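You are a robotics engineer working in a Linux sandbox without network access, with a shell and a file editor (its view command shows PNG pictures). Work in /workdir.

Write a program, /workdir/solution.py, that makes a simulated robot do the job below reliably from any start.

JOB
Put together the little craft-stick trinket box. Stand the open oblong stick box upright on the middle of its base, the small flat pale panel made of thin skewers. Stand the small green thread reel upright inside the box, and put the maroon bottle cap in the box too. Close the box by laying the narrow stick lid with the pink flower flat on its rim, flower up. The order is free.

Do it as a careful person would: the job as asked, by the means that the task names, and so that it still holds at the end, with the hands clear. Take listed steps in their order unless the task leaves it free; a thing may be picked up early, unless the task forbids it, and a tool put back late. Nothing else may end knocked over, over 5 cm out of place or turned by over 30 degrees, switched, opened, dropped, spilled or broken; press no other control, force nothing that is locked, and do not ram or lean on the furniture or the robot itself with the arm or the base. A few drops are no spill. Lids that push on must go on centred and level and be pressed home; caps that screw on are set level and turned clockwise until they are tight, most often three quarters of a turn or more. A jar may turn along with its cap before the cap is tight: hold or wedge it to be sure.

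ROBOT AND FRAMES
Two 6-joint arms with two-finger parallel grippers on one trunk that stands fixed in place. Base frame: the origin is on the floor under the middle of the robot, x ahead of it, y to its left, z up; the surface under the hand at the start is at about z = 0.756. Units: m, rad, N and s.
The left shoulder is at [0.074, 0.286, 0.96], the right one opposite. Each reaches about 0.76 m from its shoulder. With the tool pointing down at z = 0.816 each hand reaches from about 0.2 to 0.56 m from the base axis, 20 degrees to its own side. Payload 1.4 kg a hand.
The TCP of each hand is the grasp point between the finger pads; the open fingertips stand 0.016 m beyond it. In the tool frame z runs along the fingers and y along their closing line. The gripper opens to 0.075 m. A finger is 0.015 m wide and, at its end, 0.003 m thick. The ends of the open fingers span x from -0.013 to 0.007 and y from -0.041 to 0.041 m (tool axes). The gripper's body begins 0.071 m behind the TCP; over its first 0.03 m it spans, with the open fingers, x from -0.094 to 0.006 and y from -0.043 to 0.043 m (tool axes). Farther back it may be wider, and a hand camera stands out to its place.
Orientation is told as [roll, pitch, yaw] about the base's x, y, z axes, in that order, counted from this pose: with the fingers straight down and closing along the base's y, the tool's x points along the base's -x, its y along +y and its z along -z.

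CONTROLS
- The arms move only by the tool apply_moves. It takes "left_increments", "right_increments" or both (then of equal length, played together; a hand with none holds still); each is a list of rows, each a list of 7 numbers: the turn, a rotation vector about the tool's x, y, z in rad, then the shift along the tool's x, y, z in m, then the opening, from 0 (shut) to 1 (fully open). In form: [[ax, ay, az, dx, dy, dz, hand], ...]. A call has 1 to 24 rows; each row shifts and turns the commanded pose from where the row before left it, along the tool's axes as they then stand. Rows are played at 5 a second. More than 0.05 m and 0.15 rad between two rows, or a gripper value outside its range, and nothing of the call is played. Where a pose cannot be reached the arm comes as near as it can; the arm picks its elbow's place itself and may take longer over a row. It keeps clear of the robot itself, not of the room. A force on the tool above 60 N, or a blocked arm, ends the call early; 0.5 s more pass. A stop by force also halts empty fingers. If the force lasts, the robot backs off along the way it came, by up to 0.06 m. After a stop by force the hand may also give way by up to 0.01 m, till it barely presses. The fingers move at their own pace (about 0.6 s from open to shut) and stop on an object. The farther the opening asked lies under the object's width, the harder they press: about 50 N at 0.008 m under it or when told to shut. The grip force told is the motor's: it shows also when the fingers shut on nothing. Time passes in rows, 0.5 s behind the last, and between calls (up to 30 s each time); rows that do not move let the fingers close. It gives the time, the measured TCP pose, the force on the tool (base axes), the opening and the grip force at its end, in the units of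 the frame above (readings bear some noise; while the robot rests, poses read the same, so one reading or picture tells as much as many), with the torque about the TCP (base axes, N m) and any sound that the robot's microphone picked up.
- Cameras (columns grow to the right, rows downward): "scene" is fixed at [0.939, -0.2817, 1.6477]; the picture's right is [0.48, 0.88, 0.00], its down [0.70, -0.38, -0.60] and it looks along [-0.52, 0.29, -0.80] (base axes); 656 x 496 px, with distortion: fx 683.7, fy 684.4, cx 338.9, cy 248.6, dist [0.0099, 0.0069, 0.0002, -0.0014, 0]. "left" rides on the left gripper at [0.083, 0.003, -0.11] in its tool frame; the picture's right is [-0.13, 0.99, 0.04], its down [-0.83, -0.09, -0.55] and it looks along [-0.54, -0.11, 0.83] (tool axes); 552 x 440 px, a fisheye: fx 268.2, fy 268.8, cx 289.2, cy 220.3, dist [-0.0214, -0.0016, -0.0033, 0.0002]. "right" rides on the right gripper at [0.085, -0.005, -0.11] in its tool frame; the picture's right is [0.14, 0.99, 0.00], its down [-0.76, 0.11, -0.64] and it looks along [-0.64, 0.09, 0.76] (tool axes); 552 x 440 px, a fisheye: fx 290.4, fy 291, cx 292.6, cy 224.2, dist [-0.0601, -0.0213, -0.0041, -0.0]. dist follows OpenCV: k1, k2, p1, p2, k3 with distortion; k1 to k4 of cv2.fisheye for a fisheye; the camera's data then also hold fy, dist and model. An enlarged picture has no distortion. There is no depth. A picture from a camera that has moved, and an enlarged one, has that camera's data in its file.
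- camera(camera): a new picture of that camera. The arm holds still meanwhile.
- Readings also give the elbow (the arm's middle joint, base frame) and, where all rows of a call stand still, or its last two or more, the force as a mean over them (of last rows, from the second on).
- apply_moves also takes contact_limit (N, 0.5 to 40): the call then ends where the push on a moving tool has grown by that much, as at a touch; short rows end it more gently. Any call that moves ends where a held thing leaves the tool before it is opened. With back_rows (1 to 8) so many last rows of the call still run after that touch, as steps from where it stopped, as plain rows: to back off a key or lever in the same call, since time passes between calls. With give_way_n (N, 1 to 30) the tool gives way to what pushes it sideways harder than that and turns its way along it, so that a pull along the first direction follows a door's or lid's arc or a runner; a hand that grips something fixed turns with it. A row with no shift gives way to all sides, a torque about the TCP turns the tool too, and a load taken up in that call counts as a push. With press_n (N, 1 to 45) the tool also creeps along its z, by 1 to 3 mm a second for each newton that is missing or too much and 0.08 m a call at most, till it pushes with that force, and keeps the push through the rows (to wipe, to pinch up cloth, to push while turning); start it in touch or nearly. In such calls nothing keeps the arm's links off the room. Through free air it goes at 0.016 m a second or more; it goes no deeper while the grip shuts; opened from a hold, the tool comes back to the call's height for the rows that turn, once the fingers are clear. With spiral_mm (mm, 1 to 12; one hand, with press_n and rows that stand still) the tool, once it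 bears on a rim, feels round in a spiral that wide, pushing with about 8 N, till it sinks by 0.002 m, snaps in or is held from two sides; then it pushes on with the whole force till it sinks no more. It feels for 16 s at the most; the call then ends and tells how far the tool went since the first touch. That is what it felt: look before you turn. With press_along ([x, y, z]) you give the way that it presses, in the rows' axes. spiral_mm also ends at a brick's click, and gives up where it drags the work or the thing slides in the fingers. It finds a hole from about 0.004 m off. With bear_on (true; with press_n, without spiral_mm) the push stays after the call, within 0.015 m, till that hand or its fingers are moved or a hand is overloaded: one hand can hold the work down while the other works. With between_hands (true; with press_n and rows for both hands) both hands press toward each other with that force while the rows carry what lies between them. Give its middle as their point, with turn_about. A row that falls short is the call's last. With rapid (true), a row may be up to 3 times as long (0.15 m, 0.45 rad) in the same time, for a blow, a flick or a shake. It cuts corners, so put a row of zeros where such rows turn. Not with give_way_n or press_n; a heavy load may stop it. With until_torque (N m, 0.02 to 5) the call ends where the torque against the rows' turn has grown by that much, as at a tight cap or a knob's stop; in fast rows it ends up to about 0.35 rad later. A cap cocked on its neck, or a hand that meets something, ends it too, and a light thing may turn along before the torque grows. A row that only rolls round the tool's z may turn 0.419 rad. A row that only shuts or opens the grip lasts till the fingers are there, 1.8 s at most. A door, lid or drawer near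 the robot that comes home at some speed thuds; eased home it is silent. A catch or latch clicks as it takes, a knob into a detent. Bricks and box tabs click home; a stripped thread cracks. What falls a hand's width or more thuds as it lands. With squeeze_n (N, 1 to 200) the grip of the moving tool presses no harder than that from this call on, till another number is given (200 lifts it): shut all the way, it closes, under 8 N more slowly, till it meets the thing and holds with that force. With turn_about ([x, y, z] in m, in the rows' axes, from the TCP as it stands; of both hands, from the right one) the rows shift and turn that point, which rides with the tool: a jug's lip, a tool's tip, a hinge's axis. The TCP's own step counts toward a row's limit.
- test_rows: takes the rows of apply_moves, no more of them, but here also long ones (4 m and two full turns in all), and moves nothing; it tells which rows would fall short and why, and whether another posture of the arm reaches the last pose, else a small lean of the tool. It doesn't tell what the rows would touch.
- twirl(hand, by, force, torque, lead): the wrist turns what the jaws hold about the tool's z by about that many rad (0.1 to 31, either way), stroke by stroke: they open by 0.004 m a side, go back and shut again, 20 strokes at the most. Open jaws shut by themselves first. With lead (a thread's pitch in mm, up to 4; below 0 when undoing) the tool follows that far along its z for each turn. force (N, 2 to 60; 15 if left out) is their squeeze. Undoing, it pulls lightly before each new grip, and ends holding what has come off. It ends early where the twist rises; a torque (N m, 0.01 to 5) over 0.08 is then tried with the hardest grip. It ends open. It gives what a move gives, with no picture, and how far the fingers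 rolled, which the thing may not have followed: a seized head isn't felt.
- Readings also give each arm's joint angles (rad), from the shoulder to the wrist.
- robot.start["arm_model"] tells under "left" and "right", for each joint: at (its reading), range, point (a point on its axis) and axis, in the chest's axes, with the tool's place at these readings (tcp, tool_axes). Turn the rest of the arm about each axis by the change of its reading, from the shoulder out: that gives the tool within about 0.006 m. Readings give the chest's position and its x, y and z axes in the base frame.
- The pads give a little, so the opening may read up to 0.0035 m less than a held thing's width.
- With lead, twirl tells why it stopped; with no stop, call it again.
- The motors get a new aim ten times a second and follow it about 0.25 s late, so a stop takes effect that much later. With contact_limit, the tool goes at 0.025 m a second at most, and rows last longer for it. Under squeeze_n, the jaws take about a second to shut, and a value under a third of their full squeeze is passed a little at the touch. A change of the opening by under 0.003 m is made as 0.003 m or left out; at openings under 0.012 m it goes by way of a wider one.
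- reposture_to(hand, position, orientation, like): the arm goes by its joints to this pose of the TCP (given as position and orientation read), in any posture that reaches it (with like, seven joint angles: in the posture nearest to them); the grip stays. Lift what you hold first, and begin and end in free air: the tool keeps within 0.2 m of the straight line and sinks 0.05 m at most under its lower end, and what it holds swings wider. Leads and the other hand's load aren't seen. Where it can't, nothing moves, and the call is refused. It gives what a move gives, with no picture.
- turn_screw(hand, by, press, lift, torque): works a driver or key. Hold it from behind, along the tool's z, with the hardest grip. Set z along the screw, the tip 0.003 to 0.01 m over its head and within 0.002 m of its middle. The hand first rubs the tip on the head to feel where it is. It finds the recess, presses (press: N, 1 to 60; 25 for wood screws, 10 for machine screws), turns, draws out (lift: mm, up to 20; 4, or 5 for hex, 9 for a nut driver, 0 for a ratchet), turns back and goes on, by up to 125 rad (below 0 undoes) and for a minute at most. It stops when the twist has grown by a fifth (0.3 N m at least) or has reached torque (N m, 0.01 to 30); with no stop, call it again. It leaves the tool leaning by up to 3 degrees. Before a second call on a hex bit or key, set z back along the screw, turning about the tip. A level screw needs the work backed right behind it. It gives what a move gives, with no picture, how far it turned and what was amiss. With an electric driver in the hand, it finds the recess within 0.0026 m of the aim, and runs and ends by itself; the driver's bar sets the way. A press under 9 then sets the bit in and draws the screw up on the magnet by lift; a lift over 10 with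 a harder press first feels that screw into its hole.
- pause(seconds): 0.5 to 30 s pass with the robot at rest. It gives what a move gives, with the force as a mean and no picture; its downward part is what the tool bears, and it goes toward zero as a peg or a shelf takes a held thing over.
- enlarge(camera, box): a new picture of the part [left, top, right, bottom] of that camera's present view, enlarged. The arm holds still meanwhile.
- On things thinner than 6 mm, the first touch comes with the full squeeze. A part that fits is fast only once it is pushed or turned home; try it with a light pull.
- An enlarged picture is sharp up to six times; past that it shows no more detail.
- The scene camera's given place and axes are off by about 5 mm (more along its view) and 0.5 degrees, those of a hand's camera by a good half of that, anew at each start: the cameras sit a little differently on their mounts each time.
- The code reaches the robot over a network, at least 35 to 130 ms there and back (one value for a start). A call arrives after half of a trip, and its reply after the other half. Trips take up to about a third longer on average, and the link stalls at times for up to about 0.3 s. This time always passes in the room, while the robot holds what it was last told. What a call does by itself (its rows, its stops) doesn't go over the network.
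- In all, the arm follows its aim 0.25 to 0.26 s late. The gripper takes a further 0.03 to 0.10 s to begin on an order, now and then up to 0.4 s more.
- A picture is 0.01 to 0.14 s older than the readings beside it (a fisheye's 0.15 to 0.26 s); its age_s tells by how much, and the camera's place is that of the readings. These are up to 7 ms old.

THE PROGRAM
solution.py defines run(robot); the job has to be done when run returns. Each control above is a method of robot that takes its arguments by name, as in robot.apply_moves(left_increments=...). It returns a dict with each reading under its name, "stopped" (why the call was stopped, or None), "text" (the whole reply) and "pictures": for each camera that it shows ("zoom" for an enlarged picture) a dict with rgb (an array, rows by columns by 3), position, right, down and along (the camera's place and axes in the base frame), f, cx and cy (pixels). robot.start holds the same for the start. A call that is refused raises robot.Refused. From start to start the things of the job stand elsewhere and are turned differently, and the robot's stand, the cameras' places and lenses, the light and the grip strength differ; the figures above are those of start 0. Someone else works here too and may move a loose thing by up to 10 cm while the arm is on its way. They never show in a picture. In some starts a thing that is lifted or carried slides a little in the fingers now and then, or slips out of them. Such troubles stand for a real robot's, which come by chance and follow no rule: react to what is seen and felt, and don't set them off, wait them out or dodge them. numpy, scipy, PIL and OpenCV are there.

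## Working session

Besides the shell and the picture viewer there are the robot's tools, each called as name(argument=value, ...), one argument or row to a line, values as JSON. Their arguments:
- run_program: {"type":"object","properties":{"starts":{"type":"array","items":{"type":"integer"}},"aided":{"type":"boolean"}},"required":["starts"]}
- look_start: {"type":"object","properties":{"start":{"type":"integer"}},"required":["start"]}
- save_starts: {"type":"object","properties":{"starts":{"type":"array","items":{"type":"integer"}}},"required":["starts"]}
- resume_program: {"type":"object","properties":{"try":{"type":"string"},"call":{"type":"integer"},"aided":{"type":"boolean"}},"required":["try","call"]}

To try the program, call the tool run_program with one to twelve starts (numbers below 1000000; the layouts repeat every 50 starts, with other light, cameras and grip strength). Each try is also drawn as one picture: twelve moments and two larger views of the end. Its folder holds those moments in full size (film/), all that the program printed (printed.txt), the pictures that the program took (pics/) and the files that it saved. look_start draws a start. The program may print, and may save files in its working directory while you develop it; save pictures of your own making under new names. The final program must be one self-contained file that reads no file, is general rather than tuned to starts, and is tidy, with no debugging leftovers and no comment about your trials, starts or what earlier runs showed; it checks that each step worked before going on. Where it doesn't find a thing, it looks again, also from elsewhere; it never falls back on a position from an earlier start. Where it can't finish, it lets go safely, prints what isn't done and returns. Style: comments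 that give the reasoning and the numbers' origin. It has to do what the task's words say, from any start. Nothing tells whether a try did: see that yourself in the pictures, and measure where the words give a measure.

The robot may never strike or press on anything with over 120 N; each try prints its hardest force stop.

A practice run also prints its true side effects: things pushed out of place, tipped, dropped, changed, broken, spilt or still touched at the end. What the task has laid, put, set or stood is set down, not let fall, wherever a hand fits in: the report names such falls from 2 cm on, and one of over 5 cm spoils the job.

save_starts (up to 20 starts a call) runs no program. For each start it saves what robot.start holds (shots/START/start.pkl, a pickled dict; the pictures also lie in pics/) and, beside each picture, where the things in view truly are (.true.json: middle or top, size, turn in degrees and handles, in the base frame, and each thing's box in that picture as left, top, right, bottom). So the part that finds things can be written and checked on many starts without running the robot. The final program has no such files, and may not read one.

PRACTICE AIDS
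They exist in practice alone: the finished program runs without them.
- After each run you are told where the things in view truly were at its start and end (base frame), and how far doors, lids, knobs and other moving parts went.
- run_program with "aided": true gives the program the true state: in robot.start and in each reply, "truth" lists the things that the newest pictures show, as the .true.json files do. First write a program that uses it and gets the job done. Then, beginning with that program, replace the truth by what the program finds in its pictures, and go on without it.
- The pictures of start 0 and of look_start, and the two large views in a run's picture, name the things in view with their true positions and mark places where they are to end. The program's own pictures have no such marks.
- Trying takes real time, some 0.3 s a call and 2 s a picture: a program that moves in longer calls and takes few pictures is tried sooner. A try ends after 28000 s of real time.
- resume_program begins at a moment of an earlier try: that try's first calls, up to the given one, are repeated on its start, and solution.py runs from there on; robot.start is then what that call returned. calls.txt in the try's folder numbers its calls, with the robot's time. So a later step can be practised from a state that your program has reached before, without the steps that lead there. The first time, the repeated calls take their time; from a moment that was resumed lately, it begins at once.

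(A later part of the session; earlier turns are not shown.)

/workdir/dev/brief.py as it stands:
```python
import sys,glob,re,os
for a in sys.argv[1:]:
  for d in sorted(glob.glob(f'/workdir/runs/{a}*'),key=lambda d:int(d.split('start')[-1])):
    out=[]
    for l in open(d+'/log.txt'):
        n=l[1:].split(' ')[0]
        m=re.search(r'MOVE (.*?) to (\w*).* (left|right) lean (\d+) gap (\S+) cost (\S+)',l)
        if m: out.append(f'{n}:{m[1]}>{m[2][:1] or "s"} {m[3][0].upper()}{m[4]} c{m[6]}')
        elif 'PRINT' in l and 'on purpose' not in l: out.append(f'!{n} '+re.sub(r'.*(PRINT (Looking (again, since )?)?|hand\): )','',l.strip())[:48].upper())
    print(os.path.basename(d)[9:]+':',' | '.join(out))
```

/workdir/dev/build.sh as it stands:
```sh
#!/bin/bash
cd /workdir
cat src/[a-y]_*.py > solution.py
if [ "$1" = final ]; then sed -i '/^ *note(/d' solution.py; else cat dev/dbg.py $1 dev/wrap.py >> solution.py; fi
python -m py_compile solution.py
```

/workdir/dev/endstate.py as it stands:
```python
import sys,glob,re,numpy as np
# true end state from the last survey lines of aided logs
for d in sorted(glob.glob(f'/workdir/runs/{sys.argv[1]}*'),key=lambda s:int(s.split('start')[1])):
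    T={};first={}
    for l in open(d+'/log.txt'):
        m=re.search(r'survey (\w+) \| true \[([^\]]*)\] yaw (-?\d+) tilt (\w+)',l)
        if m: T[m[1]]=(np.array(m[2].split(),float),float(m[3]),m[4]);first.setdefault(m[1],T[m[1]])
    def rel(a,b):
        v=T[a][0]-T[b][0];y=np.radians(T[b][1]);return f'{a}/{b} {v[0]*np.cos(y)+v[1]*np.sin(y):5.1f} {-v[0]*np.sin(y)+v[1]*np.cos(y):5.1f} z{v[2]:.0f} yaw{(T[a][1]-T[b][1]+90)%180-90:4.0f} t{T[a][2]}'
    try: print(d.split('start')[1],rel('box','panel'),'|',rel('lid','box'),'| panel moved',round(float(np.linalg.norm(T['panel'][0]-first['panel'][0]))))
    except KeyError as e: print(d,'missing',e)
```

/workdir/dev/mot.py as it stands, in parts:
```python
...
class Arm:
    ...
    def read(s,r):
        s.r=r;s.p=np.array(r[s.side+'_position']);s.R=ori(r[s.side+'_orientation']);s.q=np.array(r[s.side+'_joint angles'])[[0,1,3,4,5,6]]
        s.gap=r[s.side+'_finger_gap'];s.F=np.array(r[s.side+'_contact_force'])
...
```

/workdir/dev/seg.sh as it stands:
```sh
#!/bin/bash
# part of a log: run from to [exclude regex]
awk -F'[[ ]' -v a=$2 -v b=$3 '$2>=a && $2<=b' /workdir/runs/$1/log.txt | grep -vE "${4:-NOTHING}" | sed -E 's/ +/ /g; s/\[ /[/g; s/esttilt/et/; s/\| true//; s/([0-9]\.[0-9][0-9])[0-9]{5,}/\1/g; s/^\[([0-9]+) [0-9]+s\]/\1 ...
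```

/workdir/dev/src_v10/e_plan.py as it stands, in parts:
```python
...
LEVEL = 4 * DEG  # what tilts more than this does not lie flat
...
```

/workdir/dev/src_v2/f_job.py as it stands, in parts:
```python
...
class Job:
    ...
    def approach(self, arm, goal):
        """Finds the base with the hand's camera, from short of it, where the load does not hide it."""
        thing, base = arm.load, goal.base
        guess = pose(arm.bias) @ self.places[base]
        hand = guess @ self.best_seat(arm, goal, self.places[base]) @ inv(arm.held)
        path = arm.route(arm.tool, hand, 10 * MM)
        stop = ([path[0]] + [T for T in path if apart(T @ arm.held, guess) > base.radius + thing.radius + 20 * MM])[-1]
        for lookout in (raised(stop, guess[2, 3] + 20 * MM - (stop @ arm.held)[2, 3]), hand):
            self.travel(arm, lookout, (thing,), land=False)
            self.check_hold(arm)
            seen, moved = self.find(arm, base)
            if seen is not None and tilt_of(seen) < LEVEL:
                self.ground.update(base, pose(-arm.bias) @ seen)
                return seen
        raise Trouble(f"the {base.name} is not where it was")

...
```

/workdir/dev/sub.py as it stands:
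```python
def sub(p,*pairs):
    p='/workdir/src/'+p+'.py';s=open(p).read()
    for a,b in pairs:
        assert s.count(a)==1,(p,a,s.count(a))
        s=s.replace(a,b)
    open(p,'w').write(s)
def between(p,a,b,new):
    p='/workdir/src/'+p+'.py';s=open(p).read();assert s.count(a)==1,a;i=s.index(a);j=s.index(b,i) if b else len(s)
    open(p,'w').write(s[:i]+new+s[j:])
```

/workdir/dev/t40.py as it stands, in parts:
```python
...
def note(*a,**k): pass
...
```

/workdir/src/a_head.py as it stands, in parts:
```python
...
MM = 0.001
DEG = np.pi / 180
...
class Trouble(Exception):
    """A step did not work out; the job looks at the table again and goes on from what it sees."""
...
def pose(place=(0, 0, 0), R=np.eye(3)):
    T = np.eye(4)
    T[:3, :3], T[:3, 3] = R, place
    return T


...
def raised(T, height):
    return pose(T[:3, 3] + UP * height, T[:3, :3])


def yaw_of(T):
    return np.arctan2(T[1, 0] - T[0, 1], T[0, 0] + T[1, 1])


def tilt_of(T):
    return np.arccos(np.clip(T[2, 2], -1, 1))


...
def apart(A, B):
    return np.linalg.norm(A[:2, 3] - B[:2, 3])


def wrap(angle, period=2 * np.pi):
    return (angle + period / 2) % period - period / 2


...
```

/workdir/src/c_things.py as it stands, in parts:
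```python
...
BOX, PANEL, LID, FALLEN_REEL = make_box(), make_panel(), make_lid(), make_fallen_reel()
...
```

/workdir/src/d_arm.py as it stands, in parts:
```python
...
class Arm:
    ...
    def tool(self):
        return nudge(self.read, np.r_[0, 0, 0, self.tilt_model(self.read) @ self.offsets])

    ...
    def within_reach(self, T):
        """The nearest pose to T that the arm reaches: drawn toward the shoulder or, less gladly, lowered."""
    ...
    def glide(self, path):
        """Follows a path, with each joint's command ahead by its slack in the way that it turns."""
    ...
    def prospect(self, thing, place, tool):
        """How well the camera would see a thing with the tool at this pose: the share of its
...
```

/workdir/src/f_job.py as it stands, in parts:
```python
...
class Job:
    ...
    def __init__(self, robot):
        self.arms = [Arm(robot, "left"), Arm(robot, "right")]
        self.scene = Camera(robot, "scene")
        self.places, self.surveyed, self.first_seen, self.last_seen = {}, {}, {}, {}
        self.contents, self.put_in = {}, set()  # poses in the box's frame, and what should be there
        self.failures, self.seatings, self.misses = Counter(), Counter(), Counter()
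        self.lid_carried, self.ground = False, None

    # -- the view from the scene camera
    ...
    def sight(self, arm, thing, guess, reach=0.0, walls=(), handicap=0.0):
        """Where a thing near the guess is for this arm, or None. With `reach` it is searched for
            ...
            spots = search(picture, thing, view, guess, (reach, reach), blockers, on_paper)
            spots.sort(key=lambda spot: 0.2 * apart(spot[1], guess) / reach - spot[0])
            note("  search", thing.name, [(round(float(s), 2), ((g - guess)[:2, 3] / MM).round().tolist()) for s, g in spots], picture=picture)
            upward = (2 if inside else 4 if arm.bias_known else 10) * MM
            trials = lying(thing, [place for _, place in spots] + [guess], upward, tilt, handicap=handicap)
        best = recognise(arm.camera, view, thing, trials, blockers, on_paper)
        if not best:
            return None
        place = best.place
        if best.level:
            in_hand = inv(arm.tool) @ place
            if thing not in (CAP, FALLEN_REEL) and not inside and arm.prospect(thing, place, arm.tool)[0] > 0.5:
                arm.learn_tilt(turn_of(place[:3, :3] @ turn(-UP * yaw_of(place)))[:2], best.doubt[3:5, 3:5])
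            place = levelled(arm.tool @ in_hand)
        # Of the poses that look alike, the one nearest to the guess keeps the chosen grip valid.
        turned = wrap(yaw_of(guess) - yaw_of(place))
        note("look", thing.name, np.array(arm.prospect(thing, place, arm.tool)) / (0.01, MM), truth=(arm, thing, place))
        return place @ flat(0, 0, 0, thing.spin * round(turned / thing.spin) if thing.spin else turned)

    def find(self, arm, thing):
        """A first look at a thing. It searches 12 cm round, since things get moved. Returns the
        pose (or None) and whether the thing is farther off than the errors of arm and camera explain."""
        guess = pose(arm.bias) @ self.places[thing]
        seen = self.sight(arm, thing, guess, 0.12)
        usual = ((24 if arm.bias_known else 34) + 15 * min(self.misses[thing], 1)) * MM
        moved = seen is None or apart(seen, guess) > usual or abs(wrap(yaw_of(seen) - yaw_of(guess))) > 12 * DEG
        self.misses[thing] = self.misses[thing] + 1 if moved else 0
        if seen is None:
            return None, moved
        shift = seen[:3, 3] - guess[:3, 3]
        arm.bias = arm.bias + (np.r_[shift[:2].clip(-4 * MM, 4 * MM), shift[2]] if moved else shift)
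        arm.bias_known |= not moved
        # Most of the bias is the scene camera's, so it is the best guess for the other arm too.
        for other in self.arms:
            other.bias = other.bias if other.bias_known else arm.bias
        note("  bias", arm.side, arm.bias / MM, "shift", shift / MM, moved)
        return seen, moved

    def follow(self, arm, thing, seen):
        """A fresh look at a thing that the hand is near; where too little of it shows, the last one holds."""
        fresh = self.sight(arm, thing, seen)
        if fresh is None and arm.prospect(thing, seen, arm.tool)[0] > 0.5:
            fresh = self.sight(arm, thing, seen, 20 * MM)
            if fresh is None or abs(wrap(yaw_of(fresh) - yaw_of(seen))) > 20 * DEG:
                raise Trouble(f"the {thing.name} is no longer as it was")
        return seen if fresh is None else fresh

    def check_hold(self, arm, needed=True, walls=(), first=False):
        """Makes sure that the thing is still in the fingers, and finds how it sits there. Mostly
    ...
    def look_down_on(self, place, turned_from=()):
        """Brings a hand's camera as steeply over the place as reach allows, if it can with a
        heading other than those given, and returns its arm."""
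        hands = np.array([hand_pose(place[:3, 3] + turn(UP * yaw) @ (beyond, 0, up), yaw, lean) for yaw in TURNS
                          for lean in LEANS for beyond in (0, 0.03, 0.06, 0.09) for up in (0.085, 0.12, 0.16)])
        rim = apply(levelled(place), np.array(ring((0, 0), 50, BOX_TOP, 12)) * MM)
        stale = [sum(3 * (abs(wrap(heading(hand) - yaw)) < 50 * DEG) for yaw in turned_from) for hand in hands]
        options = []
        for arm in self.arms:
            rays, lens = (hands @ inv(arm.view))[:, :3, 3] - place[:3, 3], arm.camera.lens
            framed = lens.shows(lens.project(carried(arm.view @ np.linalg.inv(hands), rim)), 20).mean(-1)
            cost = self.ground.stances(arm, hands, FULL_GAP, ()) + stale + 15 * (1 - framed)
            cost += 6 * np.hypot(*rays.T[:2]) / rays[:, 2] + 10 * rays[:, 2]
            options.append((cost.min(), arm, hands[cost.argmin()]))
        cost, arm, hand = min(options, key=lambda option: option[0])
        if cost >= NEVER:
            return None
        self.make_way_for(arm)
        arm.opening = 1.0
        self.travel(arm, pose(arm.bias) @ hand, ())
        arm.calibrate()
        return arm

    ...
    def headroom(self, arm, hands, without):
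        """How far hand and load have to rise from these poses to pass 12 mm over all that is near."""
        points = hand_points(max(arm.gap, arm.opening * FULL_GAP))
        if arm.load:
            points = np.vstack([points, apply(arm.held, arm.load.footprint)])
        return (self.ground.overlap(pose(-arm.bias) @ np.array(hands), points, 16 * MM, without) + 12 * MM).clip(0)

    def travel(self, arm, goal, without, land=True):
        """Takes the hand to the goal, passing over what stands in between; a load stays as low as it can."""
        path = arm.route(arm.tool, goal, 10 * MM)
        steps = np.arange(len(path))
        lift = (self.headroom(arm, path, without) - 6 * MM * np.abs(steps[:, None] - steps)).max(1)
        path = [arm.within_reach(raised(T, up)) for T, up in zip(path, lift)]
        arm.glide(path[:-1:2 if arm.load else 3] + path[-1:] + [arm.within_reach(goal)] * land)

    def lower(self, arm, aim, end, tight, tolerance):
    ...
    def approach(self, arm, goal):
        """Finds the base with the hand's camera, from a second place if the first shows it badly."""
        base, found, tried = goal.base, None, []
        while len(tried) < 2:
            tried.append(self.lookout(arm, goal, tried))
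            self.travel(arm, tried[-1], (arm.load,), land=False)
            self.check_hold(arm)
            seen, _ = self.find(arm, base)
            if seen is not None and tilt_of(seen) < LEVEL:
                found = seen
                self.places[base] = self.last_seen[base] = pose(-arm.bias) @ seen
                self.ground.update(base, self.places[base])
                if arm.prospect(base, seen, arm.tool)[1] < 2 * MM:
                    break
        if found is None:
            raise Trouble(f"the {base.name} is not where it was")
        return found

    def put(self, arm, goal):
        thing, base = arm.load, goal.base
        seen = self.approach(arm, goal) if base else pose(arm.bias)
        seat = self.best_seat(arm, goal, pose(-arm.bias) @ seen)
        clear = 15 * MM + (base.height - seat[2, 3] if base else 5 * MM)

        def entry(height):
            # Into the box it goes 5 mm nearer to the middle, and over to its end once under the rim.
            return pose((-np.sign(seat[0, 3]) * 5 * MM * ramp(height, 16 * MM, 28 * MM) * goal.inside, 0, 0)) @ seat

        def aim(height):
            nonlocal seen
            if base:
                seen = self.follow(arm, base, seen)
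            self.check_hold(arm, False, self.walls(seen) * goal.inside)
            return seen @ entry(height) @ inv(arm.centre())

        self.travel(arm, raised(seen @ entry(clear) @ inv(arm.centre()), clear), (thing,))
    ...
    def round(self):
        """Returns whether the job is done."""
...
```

```bash
cd /workdir && cat > /tmp/e.py <<'EOF'
exec(open('/workdir/dev/sub.py').read())
sub('f_job',
('''        self.lid_carried, self.ground = False, None
''','''        self.lid_carried, self.ground, self.biases = False, None, []
'''),
('''        place = best.place
        if best.level:
            in_hand''','''        # A slant that the scene camera has shown is the thing's own, and says nothing of the tool's.
        place = best.place
        if best.level and tilt_of(guess) < LEVEL:
            in_hand'''),
('''        if seen is None:
            return None, moved
        shift = seen[:3, 3] - guess[:3, 3]
        arm.bias = arm.bias + (np.r_[shift[:2].clip(-4 * MM, 4 * MM), shift[2]] if moved else shift)
        arm.bias_known |= not moved
''','''        if seen is None:
            # A wrong fit may have led the bias astray, so it goes back to what it has mostly been.
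            arm.bias, arm.bias_known = np.median(self.biases or [arm.bias], 0), False
            self.failures[arm] += 1
            return None, moved
        shift = seen[:3, 3] - guess[:3, 3]
        arm.bias = arm.bias + (shift.clip(-4 * MM, 4 * MM) if moved else shift)
        if not moved:
            arm.bias_known = True
            self.biases.append(arm.bias)
'''),
('''        fresh = self.sight(arm, thing, seen)
        if fresh is None and arm.prospect(thing, seen, arm.tool)[0] > 0.5:
            fresh = self.sight(arm, thing, seen, 20 * MM)
            if fresh is None or abs(wrap(yaw_of(fresh) - yaw_of(seen))) > 20 * DEG:
                raise Trouble(f"the {thing.name} is no longer as it was")
''','''        fresh, shown = self.sight(arm, thing, seen), arm.prospect(thing, seen, arm.tool)[0]
        if fresh is None:
            fresh = self.sight(arm, thing, seen, 30 * MM, handicap=0.15 * (shown < 0.5))
            if shown > 0.5 if fresh is None else abs(wrap(yaw_of(fresh) - yaw_of(seen))) > 20 * DEG:
                raise Trouble(f"the {thing.name} is no longer as it was")
'''),
('''        heading other than those given, and returns its arm."""''','''        heading other than those given and on an arm that has not been missing things. Returns the arm."""'''),
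('''            cost += 6 * np.hypot(*rays.T[:2]) / rays[:, 2] + 10 * rays[:, 2]
''','''            cost += 6 * np.hypot(*rays.T[:2]) / rays[:, 2] + 10 * rays[:, 2] + self.failures[arm]
'''),
('''to pass 12 mm over all that is near."""''','''to pass 15 mm over all that is near."""'''),
('''points, 16 * MM, without) + 12 * MM).clip(0)''','''points, 16 * MM, without) + 15 * MM).clip(0)'''),
('''        path = [arm.within_reach(raised(T, up)) for T, up in zip(path, lift)]
        arm.glide(path[:-1:2 if arm.load else 3] + path[-1:] + [arm.within_reach(goal)] * land)
''','''        path = [raised(T, up) for T, up in zip(path, lift)]

        def go(poses, *then):
            arm.glide([arm.within_reach(T) for T in (*poses[:-1:2 if arm.load else 3], poses[-1], *then)])

        # Stiff joints can leave a climb 1 cm short, so it ends before the obstacle and is measured there.
        top = np.argmax(lift > lift.max() - MM)
        if lift[top] > 0 and path[top][2, 3] > arm.tool[2, 3] + 3 * MM:
            go(path[:top + 1])
            short = np.clip(path[top][2, 3] - arm.tool[2, 3], 0, 20 * MM)
            note("  climb", round(lift[top] / MM), "at", top, "of", len(path), "short", round(short / MM, 1))
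            path = [raised(T, short) for T in path[top:]]
        go(path, *[goal] * land)
'''),
('''            seen, _ = self.find(arm, base)
            if seen is not None and tilt_of(seen) < LEVEL:
''','''            seen, moved = self.find(arm, base)
            # A box that has been moved is off its panel, and is not to be closed there.
            if seen is not None and tilt_of(seen) < LEVEL and not (moved and arm.load is LID):
'''),
('''        seen = self.approach(arm, goal) if base else pose(arm.bias)
''','''        seen = first = self.approach(arm, goal) if base else pose(arm.bias)
'''),
('''                seen = self.follow(arm, base, seen)
            self.check_hold(arm, False''','''                seen = self.follow(arm, base, seen)
            if thing is LID and apart(seen, first) > 18 * MM:
                raise Trouble("the box has been pushed away")
            self.check_hold(arm, False'''),
)
EOF
python /tmp/e.py && dev/build.sh final && python dev/lint.py | grep -v " top"; dev/build.sh
```

```text
unused globals {'run'}
unused in attempt {'found'}
unused in aim {'height'}
unused attrs set()
unused methods set()
long []
```

```bash
cd /workdir && cat > /tmp/e.py <<'EOF'
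exec(open('/workdir/dev/sub.py').read())
between('f_job','    def follow(self','    def check_hold','''    def follow(self, arm, thing, seen):
        """A fresh look at a thing that the hand is near. Where under half of it shows, the last
        look holds if this one fails, unless the box's rim plainly shows somewhere else."""
        fresh, mostly_hidden = self.sight(arm, thing, seen), arm.prospect(thing, seen, arm.tool)[0] < 0.5
        if fresh is None and (thing is BOX or not mostly_hidden):
            fresh = self.sight(arm, thing, seen, 30 * MM, handicap=0.15 * mostly_hidden)
        if fresh is None and mostly_hidden:
            return seen
        if fresh is None or abs(wrap(yaw_of(fresh) - yaw_of(seen))) > 20 * DEG:
            raise Trouble(f"the {thing.name} is no longer as it was")
        return fresh

''')
EOF
python /tmp/e.py; dev/build.sh; dev/seg.sh 049_start222 335 365 "fit lid" 150
```

```text
335 hold lid 40.9 -0.12  [338.4 -221.9 783. ] yaw 79 tilt 0 err [-2.7 1.8 -1.6] et 0.6
335 seat cost 0.0 [0. 0. 43.8] 0
337 hold lid 40.9 -0.12  [427.5 -160.7 831. ] yaw 125 tilt 1 err [-2.5 0.7 1.4] et 1.1
338 search box [(0.79, [0.0, 3.0]), (0.19, [5.0, -34.0]), (0.18, [5.0, -74.0])] #254
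339 fit box 0.0 0.87 [-1.9 -1.2 1.6 0.3 -0.3 2. ] #255
339 look box [82.3 1.1]  [459. -106.5 771. ] yaw 126 tilt 0 err [-4. -0. -0.7] et 0.0
339 bias right [-8.7 -7.2 3.3] shift [-1.9 1.2 1.1] False
339 seat cost 0.0 [0. 0. 43.8] 0
341 hold lid 40.9 -0.12  [454.6 -106.8 830. ] yaw 127 tilt 1 err [-1.1 -0.4 1.7] et 0.8
342 fit box 0 0.41 [2. -0.1 0.3 0.6 1.3 0.4] #257
342 fit box 0.12 0.37 [2.5 -0.7 0.8 0.3 0.5 0.1] #258
343 hold lid 40.9 -0.12  [454.6 -106.8 830. ] yaw 127 tilt 1 err [-1.1 -0.4 1.7] et 0.8
343 miss [1.5 0.7 -17.6 0.1 0.1 0. ] press 1.1 stalls 0 lead [4.7 24.1 -20.4 11.4 -1.3 5.7] margins [46.3 17.9]
345 fit box 0 0.45 [2.3 -0.7 0.1 0.4 1. 0.3] #260
345 fit box 0.12 0.45 [2.7 -1. 0.3 0.3 0.5 0.2] #261
346 hold lid 40.9 -0.12  [459.6 -104.8 827. ] yaw 127 tilt 1 err [-1.4 -0.3 2. ] et 0.5
346 miss [-3.2 -1.5 -14.8 -0.1 0.9 -0.1] press 1.7 stalls 0 lead [2.9 19.9 -10.4 -2. -3.2 5.6] margins [45.1 18.7]
348 fit box 0 0.41 [2.2 -0.8 0.2 0.5 0.7 0. ] #263
348 fit box 0.12 0.39 [2.7 -1.3 0.6 0.2 -0.1 -0.2] #264
349 hold lid 40.9 -0.12  [456.6 -104.8 827. ] yaw 127 tilt 1 err [-1.1 -1.4 1.6] et 0.9
349 miss [-0.5 -0.3 -14.5 0.1 0. 0. ] press 0.8 stalls 0 lead [3.8 15.3 -5.3 2.8 -1.9 4.9] margins [44.5 17.8]
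351 fit box 0 0.41 [2.4 -1. 0.2 0.3 0.7 0. ] #266
351 fit box 0.12 0.45 [2.7 -1.6 0.9 -0.3 -0. -0.3] #267
352 hold lid 40.9 -0.12  [457.6 -104.8 823. ] yaw 127 tilt 1 err [-1.4 -0.7 1.5] et 0.9
352 miss [-1.2 -1. -10.4 0.1 0. -0.1] press 2.6 stalls 0 lead [2.9 19.8 -5.7 -0.7 -2. 5.9] margins [44.6 18.3]
354 fit box 0 0.41 [2.2 -0.7 0.4 0.5 0.8 0.1] #269
354 fit box 0.12 0.45 [2.7 -1.6 1.3 -0.2 0. -0.2] #270
355 hold lid 40.9 -0.12  [457.6 -104.8 819. ] yaw 127 tilt 1 err [-1.9 -0.8 1.9] et 1.1
355 miss [-0.7 -0.9 -6.8 0.2 -0.3 -0.1] press 4.2 stalls 0 lead [2.9 24.1 -7.4 3.1 -1.6 8.3] margins [44.8 18.6]
357 fit box 0 0.65 [2. -1. 0.6 0.6 1.1 -0. ] #272
357 fit box 0.12 0.63 [2.1 -1.7 1.4 -0.1 0.8 -0.2] #273
357 look box [20.7 2.1]  [459. -106.5 770. ] yaw 126 tilt 1 err [-2. -1.1 1. ] et 0.0
358 hold lid 40.9 -0.12  [456.6 -104.8 815. ] yaw 127 tilt 1 err [-2.1 -0.9 1.7] et 1.6
358 miss [2.4 -1.8 -1.9 0.5 -0.7 -0.2] press 2.1 stalls 0 lead [1.4 19.1 -7. 3.8 -3.5 7. ] margins [44.7 18.6]
360 fit box 0 0.65 [2.3 -2. 0.8 0.3 0.3 -0.7] #275
360 fit box 0.12 0.63 [2.3 -2.5 1.1 -0.3 0.3 -0.7] #276
360 look box [20.7 2. ]  [459. -106.5 770. ] yaw 126 tilt 0 err [0.3 -3.1 1.8] et 0.0
361 hold lid 40.9 -0.12  [456.6 -104.8 815. ] yaw 127 tilt 1 err [0.3 -2.7 2.1] et 1.5
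361 miss [0.2 0. -1.5 0.1 -0.7 -0.9] press 0.9 stalls 0 lead [-4.5 15.6 -0.1 -5.1 -6.3 -3.2] margins [43.8 18.6]
361 at seat [2.4 -2.1 -1.5 0.1 -0.7 -0.9]  [456.6 -104.8 815. ] yaw 127 tilt 1 err [0.3 -2.7 2.1] et 1.5
362 opened 52.9 of 52.9
```

run_program(
  starts=[218,222,201,227,228,229,250,251,252,253,254,255],
  aided=true,
)

```text
start 218: the program ran to its end; ended at 404 s after 476 calls; force stops 0; side effects: none; picture: runs/050_start218/film.png
truly, at the start (base frame, m): stick box middle [0.498, -0.254, 0.779], turned 159.0 degrees; middle of the skewer panel, across the skewers top [0.579, 0.001, 0.764], turned 91.0 degrees; green thread reel middle [0.575, 0.193, 0.767], turned -16.0 degrees; stick box top [0.499, -0.251, 0.766], turned 164.0 degrees; maroon bottle cap middle [0.375, 0.202, 0.763], turned -54.0 degrees; flower lid middle [0.438, -0.126, 0.77], turned -18.0 degrees; peg lever middle [0.446, 0.107, 0.767], turned to -0.0 degrees (shut 0.0, open 16.0); clamping peg middle [0.446, 0.113, 0.76], turned -88.0 degrees; skewer panel middle [0.579, 0.001, 0.76], turned 91.0 degrees
truly, at the end (base frame, m): stick box middle [0.582, -0.004, 0.786], turned 173.0 degrees; middle of the skewer panel, across the skewers top [0.581, -0.002, 0.764], turned 90.0 degrees; green thread reel middle [0.562, -0.001, 0.783], turned -19.0 degrees; stick box top [0.582, -0.001, 0.773], turned 177.0 degrees; maroon bottle cap middle [0.598, -0.003, 0.779], turned -159.0 degrees; flower lid middle [0.581, -0.003, 0.822], turned 2.0 degrees; cotton rag middle [0.498, 0.72, 0.757], its own corners [[0.336, 0.834, 0.758], [0.379, 0.577, 0.759], [0.642, 0.614, 0.757], [0.6, 0.87, 0.759]], 100% lying open
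truly, parts that move: peg lever turns from 0 (shut) to 16 (open) degrees: -0 at the start, -0 to -0 on the way, -0 at the end
The trinket box is put together.

start 222: the program ran to its end; ended at 326 s after 447 calls; force stops 0; side effects: none; picture: runs/050_start222/film.png
truly, at the start (base frame, m): stick box middle [0.446, -0.333, 0.786], turned 20.0 degrees; middle of the skewer panel, across the skewers top [0.458, -0.11, 0.771], turned -141.0 degrees; green thread reel middle [0.508, 0.017, 0.774], turned -152.0 degrees; stick box top [0.447, -0.336, 0.773], turned 24.0 degrees; maroon bottle cap middle [0.323, 0.007, 0.77], turned 106.0 degrees; flower lid middle [0.33, -0.223, 0.777], turned 83.0 degrees; peg lever middle [0.368, -0.023, 0.774], turned to -0.0 degrees (shut 0.0, open 16.0); clamping peg middle [0.368, -0.016, 0.767], turned -96.0 degrees; skewer panel middle [0.458, -0.11, 0.767], turned -141.0 degrees; wood chip middle [0.638, -0.321, 0.842], turned -121.0 degrees
truly, at the end (base frame, m): stick box middle [0.457, -0.107, 0.793], turned 122.0 degrees; middle of the skewer panel, across the skewers top [0.458, -0.11, 0.771], turned -141.0 degrees; green thread reel middle [0.449, -0.087, 0.79], turned 111.0 degrees; stick box top [0.459, -0.105, 0.78], turned 126.0 degrees; maroon bottle cap middle [0.471, -0.121, 0.786], turned 2.0 degrees; flower lid middle [0.459, -0.103, 0.829], turned 131.0 degrees; cotton rag middle [0.514, 0.665, 0.764], its own corners [[0.368, 0.8, 0.765], [0.376, 0.539, 0.766], [0.641, 0.54, 0.764], [0.635, 0.799, 0.766]], 100% lying open; purple tape piece middle [0.333, -0.924, 0.768], turned -101.0 degrees
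truly, parts that move: peg lever turns from 0 (shut) to 16 (open) degrees: -0 at the start, -0 to -0 on the way, -0 at the end; bead box lid turns from 0 (shut) to 150 (open) degrees: -0 at the start, -0 to -0 on the way, -0 at the end
The trinket box is put together.

start 201: the program ran to its end; ended at 570 s after 694 calls; force stops 0; side effects: none; picture: runs/050_start201/film.png
truly, at the start (base frame, m): stick box middle [0.593, -0.148, 0.784], turned 143.0 degrees; middle of the skewer panel, across the skewers top [0.534, 0.031, 0.768], turned 166.0 degrees; green thread reel middle [0.55, 0.158, 0.771], turned -18.0 degrees; stick box top [0.594, -0.146, 0.77], turned 147.0 degrees; maroon bottle cap middle [0.454, 0.258, 0.767], turned -11.0 degrees; flower lid middle [0.433, -0.229, 0.774], turned 100.0 degrees; peg lever middle [0.434, 0.081, 0.772], turned to -0.0 degrees (shut 0.0, open 16.0); clamping peg middle [0.433, 0.087, 0.764], turned -85.0 degrees; skewer panel middle [0.534, 0.031, 0.764], turned 166.0 degrees
truly, at the end (base frame, m): stick box middle [0.537, 0.029, 0.791], turned -111.0 degrees; middle of the skewer panel, across the skewers top [0.534, 0.031, 0.768], turned 166.0 degrees; green thread reel middle [0.527, 0.009, 0.787], turned 53.0 degrees; stick box top [0.535, 0.03, 0.777], turned -107.0 degrees; maroon bottle cap middle [0.541, 0.05, 0.783], turned 2.0 degrees; flower lid middle [0.539, 0.032, 0.826], turned 80.0 degrees; cotton rag middle [0.449, 0.771, 0.762], its own corners [[0.281, 0.877, 0.762], [0.337, 0.622, 0.763], [0.597, 0.673, 0.762], [0.542, 0.926, 0.763]], 100% lying open
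truly, parts that move: peg lever turns from 0 (shut) to 16 (open) degrees: -0 at the start, -0 to -0 on the way, -0 at the end
The trinket box is put together.

start 227: the program ran to its end; ended at 301 s after 406 calls; force stops 0; side effects: none; picture: runs/050_start227/film.png
truly, at the start (base frame, m): stick box middle [0.571, -0.28, 0.777], turned -118.0 degrees; middle of the skewer panel, across the skewers top [0.479, -0.113, 0.762], turned 16.0 degrees; green thread reel middle [0.548, 0.007, 0.765], turned -29.0 degrees; stick box top [0.569, -0.279, 0.764], turned -113.0 degrees; maroon bottle cap middle [0.447, 0.173, 0.761], turned -57.0 degrees; flower lid middle [0.384, -0.288, 0.768], turned 13.0 degrees; peg lever middle [0.496, 0.003, 0.765], turned to -0.0 degrees (shut 0.0, open 16.0); clamping peg middle [0.496, 0.01, 0.758], turned -93.0 degrees; skewer panel middle [0.479, -0.113, 0.758], turned 16.0 degrees
truly, at the end (base frame, m): stick box middle [0.484, -0.111, 0.784], turned -79.0 degrees; green thread reel middle [0.485, -0.131, 0.781], turned 61.0 degrees; maroon bottle cap middle [0.477, -0.091, 0.777], turned -49.0 degrees; flower lid middle [0.482, -0.11, 0.82], turned -69.0 degrees; cotton rag middle [0.524, 0.657, 0.755], its own corners [[0.372, 0.784, 0.756], [0.393, 0.525, 0.757], [0.657, 0.539, 0.755], [0.638, 0.798, 0.757]], 100% lying open
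truly, parts that move: peg lever turns from 0 (shut) to 16 (open) degrees: -0 at the start, -0 to -0 on the way, -0 at the end
The trinket box is put together.

start 228: the program ran to its end; ended at 342 s after 463 calls; force stops 0; side effects: none; picture: runs/050_start228/film.png
truly, at the start (base frame, m): stick box middle [0.591, -0.014, 0.785], turned -166.0 degrees; middle of the skewer panel, across the skewers top [0.558, 0.135, 0.77], turned 9.0 degrees; green thread reel middle [0.539, 0.266, 0.772], turned -51.0 degrees; stick box top [0.59, -0.011, 0.772], turned -162.0 degrees; maroon bottle cap middle [0.504, 0.348, 0.768], turned -8.0 degrees; flower lid middle [0.412, -0.074, 0.775], turned -114.0 degrees; peg lever middle [0.449, 0.202, 0.773], turned to -0.0 degrees (shut 0.0, open 16.0); clamping peg middle [0.45, 0.209, 0.766], turned -93.0 degrees; skewer panel middle [0.558, 0.135, 0.766], turned 9.0 degrees
truly, at the end (base frame, m): stick box middle [0.554, 0.13, 0.792], turned 94.0 degrees; middle of the skewer panel, across the skewers top [0.558, 0.135, 0.77], turned 9.0 degrees; green thread reel middle [0.553, 0.153, 0.789], turned -129.0 degrees; stick box top [0.557, 0.131, 0.779], turned 99.0 degrees; maroon bottle cap middle [0.564, 0.114, 0.785], turned -162.0 degrees; flower lid middle [0.557, 0.126, 0.828], turned -76.0 degrees; cotton rag middle [0.546, 0.713, 0.763], its own corners [[0.394, 0.84, 0.764], [0.416, 0.58, 0.765], [0.681, 0.596, 0.763], [0.659, 0.855, 0.765]], 100% lying open
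truly, parts that move: peg lever turns from 0 (shut) to 16 (open) degrees: -0 at the start, -0 to -0 on the way, -0 at the end
The trinket box is put together.

start 229: the program ran to its end; ended at 294 s after 362 calls; force stops 0; side effects: none; picture: runs/050_start229/film.png
truly, at the start (base frame, m): stick box middle [0.463, -0.297, 0.785], turned 86.0 degrees; middle of the skewer panel, across the skewers top [0.439, -0.162, 0.769], turned -94.0 degrees; green thread reel middle [0.488, -0.068, 0.772], turned -78.0 degrees; stick box top [0.465, -0.297, 0.771], turned 90.0 degrees; maroon bottle cap middle [0.539, 0.101, 0.768], turned -151.0 degrees; flower lid middle [0.306, -0.195, 0.775], turned 125.0 degrees; peg lever middle [0.376, -0.064, 0.773], turned to -0.0 degrees (shut 0.0, open 16.0); clamping peg middle [0.377, -0.057, 0.765], turned -94.0 degrees; skewer panel middle [0.439, -0.162, 0.765], turned -94.0 degrees; wood chip middle [0.661, -0.291, 0.84], turned -119.0 degrees
truly, at the end (base frame, m): stick box middle [0.435, -0.162, 0.792], turned 171.0 degrees; green thread reel middle [0.413, -0.159, 0.788], turned -85.0 degrees; stick box top [0.435, -0.16, 0.778], turned 175.0 degrees; maroon bottle cap middle [0.453, -0.161, 0.784], turned 149.0 degrees; flower lid middle [0.433, -0.158, 0.827], turned 180.0 degrees; purple tape piece middle [0.375, -0.903, 0.766], turned -99.0 degrees
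truly, parts that move: peg lever turns from 0 (shut) to 16 (open) degrees: -0 at the start, -0 to -0 on the way, -0 at the end
The trinket box is put together.

start 250: the program ran to its end; ended at 377 s after 446 calls; force stops 0; side effects: none; picture: runs/050_start250/film.png
truly, at the start (base frame, m): stick box middle [0.518, -0.142, 0.779], turned -9.0 degrees; middle of the skewer panel, across the skewers top [0.555, -0.019, 0.763], turned -154.0 degrees; green thread reel middle [0.405, 0.151, 0.766], turned 107.0 degrees; stick box top [0.518, -0.145, 0.765], turned -5.0 degrees; maroon bottle cap middle [0.538, 0.262, 0.762], turned -120.0 degrees; flower lid middle [0.381, -0.241, 0.769], turned 95.0 degrees; peg lever middle [0.443, 0.069, 0.767], turned to -0.0 degrees (shut 0.0, open 16.0); clamping peg middle [0.444, 0.075, 0.76], turned -96.0 degrees; skewer panel middle [0.555, -0.019, 0.76], turned -154.0 degrees
truly, at the end (base frame, m): stick box middle [0.554, -0.021, 0.786], turned 108.0 degrees; middle of the skewer panel, across the skewers top [0.555, -0.019, 0.763], turned -154.0 degrees; green thread reel middle [0.549, -0.001, 0.782], turned 36.0 degrees; stick box top [0.556, -0.02, 0.772], turned 112.0 degrees; maroon bottle cap middle [0.564, -0.039, 0.778], turned -99.0 degrees; flower lid middle [0.56, -0.014, 0.821], turned 126.0 degrees
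truly, parts that move: peg lever turns from 0 (shut) to 16 (open) degrees: -0 at the start, -0 to -0 on the way, -0 at the end
The trinket box is put together.

start 251: the program ran to its end; ended at 360 s after 464 calls; force stops 0; side effects: none; picture: runs/050_start251/film.png
truly, at the start (base frame, m): stick box middle [0.593, -0.148, 0.784], turned 143.0 degrees; middle of the skewer panel, across the skewers top [0.534, 0.031, 0.768], turned 166.0 degrees; green thread reel middle [0.55, 0.158, 0.771], turned -18.0 degrees; stick box top [0.594, -0.146, 0.77], turned 147.0 degrees; maroon bottle cap middle [0.454, 0.258, 0.767], turned -11.0 degrees; flower lid middle [0.433, -0.229, 0.774], turned 100.0 degrees; peg lever middle [0.434, 0.081, 0.772], turned to -0.0 degrees (shut 0.0, open 16.0); clamping peg middle [0.433, 0.087, 0.764], turned -85.0 degrees; skewer panel middle [0.534, 0.031, 0.764], turned 166.0 degrees
truly, at the end (base frame, m): stick box middle [0.538, 0.03, 0.791], turned -110.0 degrees; middle of the skewer panel, across the skewers top [0.534, 0.031, 0.768], turned 166.0 degrees; green thread reel middle [0.529, 0.01, 0.787], turned 55.0 degrees; stick box top [0.536, 0.031, 0.777], turned -106.0 degrees; maroon bottle cap middle [0.544, 0.048, 0.783], turned -9.0 degrees; flower lid middle [0.54, 0.033, 0.826], turned 77.0 degrees; cotton rag middle [0.449, 0.771, 0.762], its own corners [[0.281, 0.877, 0.762], [0.337, 0.622, 0.763], [0.597, 0.673, 0.762], [0.542, 0.926, 0.763]], 100% lying open
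truly, parts that move: peg lever turns from 0 (shut) to 16 (open) degrees: -0 at the start, -0 to -0 on the way, -0 at the end
The trinket box is put together.

start 252: the program ran to its end; ended at 368 s after 494 calls; force stops 0; side effects: none; picture: runs/050_start252/film.png
truly, at the start (base frame, m): stick box middle [0.508, -0.21, 0.79], turned -155.0 degrees; middle of the skewer panel, across the skewers top [0.521, -0.023, 0.775], turned -154.0 degrees; green thread reel middle [0.582, 0.158, 0.778], turned 87.0 degrees; stick box top [0.506, -0.208, 0.777], turned -151.0 degrees; maroon bottle cap middle [0.354, 0.205, 0.774], turned -97.0 degrees; flower lid middle [0.38, -0.126, 0.781], turned 126.0 degrees; peg lever middle [0.436, 0.154, 0.779], turned to -0.0 degrees (shut 0.0, open 16.0); clamping peg middle [0.436, 0.161, 0.771], turned -90.0 degrees; skewer panel middle [0.521, -0.023, 0.771], turned -154.0 degrees
truly, at the end (base frame, m): stick box middle [0.517, -0.02, 0.797], turned 105.0 degrees; middle of the skewer panel, across the skewers top [0.521, -0.023, 0.775], turned -154.0 degrees; green thread reel middle [0.512, 0.002, 0.794], turned 14.0 degrees; stick box top [0.519, -0.019, 0.784], turned 110.0 degrees; maroon bottle cap middle [0.524, -0.039, 0.79], turned 173.0 degrees; flower lid middle [0.52, -0.018, 0.833], turned 117.0 degrees; cotton rag middle [0.508, 0.664, 0.769], its own corners [[0.349, 0.783, 0.769], [0.384, 0.525, 0.77], [0.648, 0.554, 0.768], [0.614, 0.811, 0.77]], 100% lying open
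truly, parts that move: peg lever turns from 0 (shut) to 16 (open) degrees: -0 at the start, -0 to -0 on the way, -0 at the end
The trinket box is put together.

start 253: the program ran to its end; ended at 386 s after 486 calls; force stops 0; side effects: none; picture: runs/050_start253/film.png
truly, at the start (base frame, m): stick box middle [0.598, -0.145, 0.787], turned -128.0 degrees; middle of the skewer panel, across the skewers top [0.489, -0.009, 0.772], turned -13.0 degrees; green thread reel middle [0.493, 0.164, 0.775], turned 42.0 degrees; stick box top [0.596, -0.144, 0.774], turned -124.0 degrees; maroon bottle cap middle [0.399, 0.294, 0.771], turned -178.0 degrees; flower lid middle [0.482, -0.222, 0.778], turned 77.0 degrees; peg lever middle [0.447, 0.095, 0.775], turned to -0.0 degrees (shut 0.0, open 16.0); clamping peg middle [0.447, 0.102, 0.768], turned -84.0 degrees; skewer panel middle [0.489, -0.009, 0.768], turned -13.0 degrees; pen stand with a star middle [0.698, 0.184, 0.806], turned -125.0 degrees
truly, at the end (base frame, m): stick box middle [0.493, -0.012, 0.794], turned -110.0 degrees; middle of the skewer panel, across the skewers top [0.489, -0.01, 0.772], turned -13.0 degrees; green thread reel middle [0.485, -0.027, 0.791], turned -51.0 degrees; stick box top [0.491, -0.011, 0.781], turned -106.0 degrees; maroon bottle cap middle [0.493, 0.01, 0.787], turned 162.0 degrees; flower lid middle [0.496, -0.01, 0.83], turned 79.0 degrees
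truly, parts that move: peg lever turns from 0 (shut) to 16 (open) degrees: -0 at the start, -0 to -0 on the way, -0 at the end
The trinket box is put together.

start 254: the program ran to its end; ended at 282 s after 392 calls; force stops 0; side effects: none; picture: runs/050_start254/film.png
truly, at the start (base frame, m): stick box middle [0.487, -0.128, 0.791], turned -106.0 degrees; middle of the skewer panel, across the skewers top [0.52, 0.02, 0.775], turned -62.0 degrees; green thread reel middle [0.498, 0.162, 0.778], turned 26.0 degrees; stick box top [0.484, -0.128, 0.777], turned -102.0 degrees; maroon bottle cap middle [0.456, 0.346, 0.774], turned 108.0 degrees; flower lid middle [0.339, -0.171, 0.781], turned -13.0 degrees; peg lever middle [0.366, 0.105, 0.779], turned to -0.0 degrees (shut 0.0, open 16.0); clamping peg middle [0.366, 0.111, 0.772], turned -85.0 degrees; skewer panel middle [0.52, 0.02, 0.772], turned -62.0 degrees
truly, at the end (base frame, m): stick box middle [0.521, 0.013, 0.798], turned -158.0 degrees; middle of the skewer panel, across the skewers top [0.521, 0.018, 0.775], turned -62.0 degrees; green thread reel middle [0.502, 0.008, 0.794], turned 52.0 degrees; stick box top [0.52, 0.015, 0.784], turned -154.0 degrees; maroon bottle cap middle [0.539, 0.022, 0.79], turned 65.0 degrees; flower lid middle [0.524, 0.012, 0.833], turned 31.0 degrees; cotton rag middle [0.388, 0.708, 0.769], its own corners [[0.22, 0.813, 0.77], [0.276, 0.559, 0.77], [0.537, 0.609, 0.769], [0.482, 0.863, 0.77]], 100% lying open
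truly, parts that move: peg lever turns from 0 (shut) to 16 (open) degrees: -0 at the start, -0 to -0 on the way, -0 at the end
The trinket box is put together.

start 255: the program ran to its end; ended at 427 s after 517 calls; force stops 0; side effects: none; picture: runs/050_start255/film.png
truly, at the start (base frame, m): stick box middle [0.587, -0.24, 0.787], turned 121.0 degrees; middle of the skewer panel, across the skewers top [0.448, -0.091, 0.771], turned 155.0 degrees; green thread reel middle [0.49, 0.132, 0.774], turned 167.0 degrees; stick box top [0.589, -0.238, 0.773], turned 125.0 degrees; maroon bottle cap middle [0.559, 0.258, 0.77], turned 99.0 degrees; flower lid middle [0.398, -0.248, 0.777], turned -179.0 degrees; skewer panel middle [0.448, -0.091, 0.768], turned 155.0 degrees; peg lever middle [0.509, 0.046, 0.775], turned to -0.0 degrees (shut 0.0, open 16.0); clamping peg middle [0.508, 0.052, 0.767], turned -88.0 degrees
truly, at the end (base frame, m): stick box middle [0.458, -0.092, 0.794], turned -120.0 degrees; green thread reel middle [0.447, -0.108, 0.79], turned -73.0 degrees; stick box top [0.456, -0.091, 0.78], turned -116.0 degrees; maroon bottle cap middle [0.462, -0.073, 0.786], turned 83.0 degrees; flower lid middle [0.454, -0.094, 0.829], turned -111.0 degrees; cotton rag middle [0.478, 0.699, 0.765], its own corners [[0.316, 0.814, 0.766], [0.357, 0.557, 0.766], [0.62, 0.592, 0.765], [0.58, 0.849, 0.766]], 100% lying open
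truly, parts that move: peg lever turns from 0 (shut) to 16 (open) degrees: -0 at the start, -0 to -0 on the way, -0 at the end
The trinket box is put together.
```

```bash
cd /workdir && python dev/brief.py 050 | cut -c1-700; python dev/endstate.py 050; grep -h climb runs/050_*/log.txt | awk '{print $NF}' | sort -n | tr '\n' ' '
```

```text
201: 8:box>s R20 c13.8 | !13 THE BOX IS NOT WHERE IT WAS. | 24:box>s R30 c13.9 | 88:cap>b L30 c3.2 | 208:reel>b L30 c4.4 | 323:box>p L30 c3.3 | 421:lid>b R30 c6.2 | !458 THE HELD THING LEFT THE TOOL; THE COMMANDED POSE | 501:lid>b L30 c3.2 | !508 THE LID IS NOT WHERE IT WAS. | 524:lid>b L30 c3.6 | !531 THE LID IS NOT WHERE IT WAS. | 609:lid>b L30 c3.6 | !694 THE TRINKET BOX IS PUT TOGETHER.
218: 8:box>s R20 c13.0 | !12 THE BOX IS NOT WHERE IT WAS. | 22:box>s R30 c13.9 | 79:cap>b L20 c2.5 | 186:reel>b L20 c3.6 | 294:box>p L30 c3.6 | 394:lid>b L35 c6.4 | !476 THE TRINKET BOX IS PUT TOGETHER.
222: 8:box>p R0 c9.4 | 81:cap>b R20 c3.0 | 202:reel>b R30 c3.9 | 311:lid>b R0 c3.5 | !344 THE HELD THING LEFT THE TOOL; THE COMMANDED POSE | 369:lid>b R10 c3.4 | !447 THE TRINKET BOX IS PUT TOGETHER.
227: 9:cap>b R35 c4.1 | 134:reel>b R30 c4.1 | 239:box>p R30 c2.7 | 327:lid>b R20 c2.5 | !406 THE TRINKET BOX IS PUT TOGETHER.
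228: 8:box>s R35 c14.1 | 63:cap>b L20 c2.5 | 193:reel>b L20 c3.6 | 304:box>p L30 c2.7 | 383:lid>b L30 c3.2 | !463 THE TRINKET BOX IS PUT TOGETHER.
229: 8:box>p R0 c10.8 | 77:cap>b L35 c5.2 | 192:reel>b R20 c3.6 | 288:lid>b R0 c3.1 | !362 THE TRINKET BOX IS PUT TOGETHER.
250: 9:box>s R20 c11.8 | 70:cap>b L20 c2.5 | 176:reel>b L20 c3.6 | 291:box>p R30 c3.3 | 369:lid>b R30 c3.9 | !446 THE TRINKET BOX IS PUT TOGETHER.
251: 8:box>s R30 c14.0 | 73:cap>b L30 c3.2 | 188:reel>b L30 c3.9 | 290:box>p L30 c3.3 | 383:lid>b R40 c7.2 | !464 THE TRINKET BOX IS PUT TOGETHER.
252: 8:box>p R30 c12.7 | 73:cap>b L35 c4.5 | !147 SOMETHING IS IN THE WAY OF THE CAP. | 182:cap>b L35 c4.9 | 290:reel>b L30 c3.9 | 406:lid>b R30 c5.0 | !494 THE TRINKET BOX IS PUT TOGETHER.
253: 9:box>p R30 c14.2 | 88:cap>b L20 c2.9 | 197:reel>b L20 c6.7 | 324:box>p R20 c2.6 | 409:lid>b R30 c3.6 | !486 THE TRINKET BOX IS PUT TOGETHER.
254: 8:box>p R30 c10.3 | 74:cap>b L30 c3.6 | 187:reel>b L30 c3.9 | 303:lid>b L30 c3.6 | !392 THE TRINKET BOX IS PUT TOGETHER.
255: 8:box>p R30 c15.4 | 79:cap>b L30 c3.8 | 192:reel>s L20 c6.4 | 267:reel>b R20 c3.6 | 373:lid>b R10 c3.4 | !408 THE HELD THING LEFT THE TOOL; THE COMMANDED POSE | 431:lid>b R20 c3.8 | !517 THE TRINKET BOX IS PUT TOGETHER.
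201 box/panel   2.5   0.6 z7 yaw   0 t0 | lid/box  -3.7   1.8 z45 yaw   2 t0 | panel moved 0
218 box/panel   0.4  -1.0 z7 yaw   0 t0 | lid/box   0.8  -0.0 z45 yaw   0 t0 | panel moved 4
222 box/panel  -4.5   2.5 z7 yaw   0 t0 | lid/box  -0.5  -0.3 z45 yaw   0 t0 | panel moved 0
227 box/panel   0.4  -3.9 z7 yaw   2 t0 | lid/box  -4.1   2.0 z45 yaw   1 t0 | panel moved 1
228 box/panel  -3.0   1.6 z7 yaw   1 t0 | lid/box  -4.6  -1.5 z46 yaw   1 t0 | panel moved 0
229 box/panel  -5.4   1.1 z7 yaw   2 t0 | lid/box  -0.2  -0.1 z45 yaw   0 t0 | panel moved 0
250 box/panel   0.1   0.1 z7 yaw  -1 t0 | lid/box   1.5  -4.7 z45 yaw   9 t0 | panel moved 0
251 box/panel   1.4   1.3 z7 yaw   1 t0 | lid/box  -3.9   1.8 z45 yaw  -2 t0 | panel moved 0
252 box/panel  -5.5  -0.8 z7 yaw  -4 t0 | lid/box  -1.7   0.1 z45 yaw   3 t0 | panel moved 0
253 box/panel  -2.2  -2.7 z7 yaw  -1 t0 | lid/box  -3.1   3.1 z45 yaw   0 t0 | panel moved 1
254 box/panel  -3.5  -2.9 z7 yaw   0 t0 | lid/box  -2.7   3.0 z45 yaw   0 t0 | panel moved 2
255 box/panel  -2.3   6.5 z7 yaw   1 t0 | lid/box   0.9   1.0 z45 yaw   0 t0 | panel moved 0
0.0 0.0 0.0 0.0 0.0 0.0 0.0 0.0 0.0 0.0 0.0 0.0 0.0 0.0 0.0 0.0 0.0 0.0 0.0 0.0 0.1 0.1 0.1 0.2 0.2 0.4 0.4 0.5 0.5 0.5 0.6 0.7 0.9 1.2 1.3 1.3 1.5 1.6 1.7 1.8 2.1 2.2 2.3 2.3 2.5 2.7 2.9 3.5 4.7 
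```

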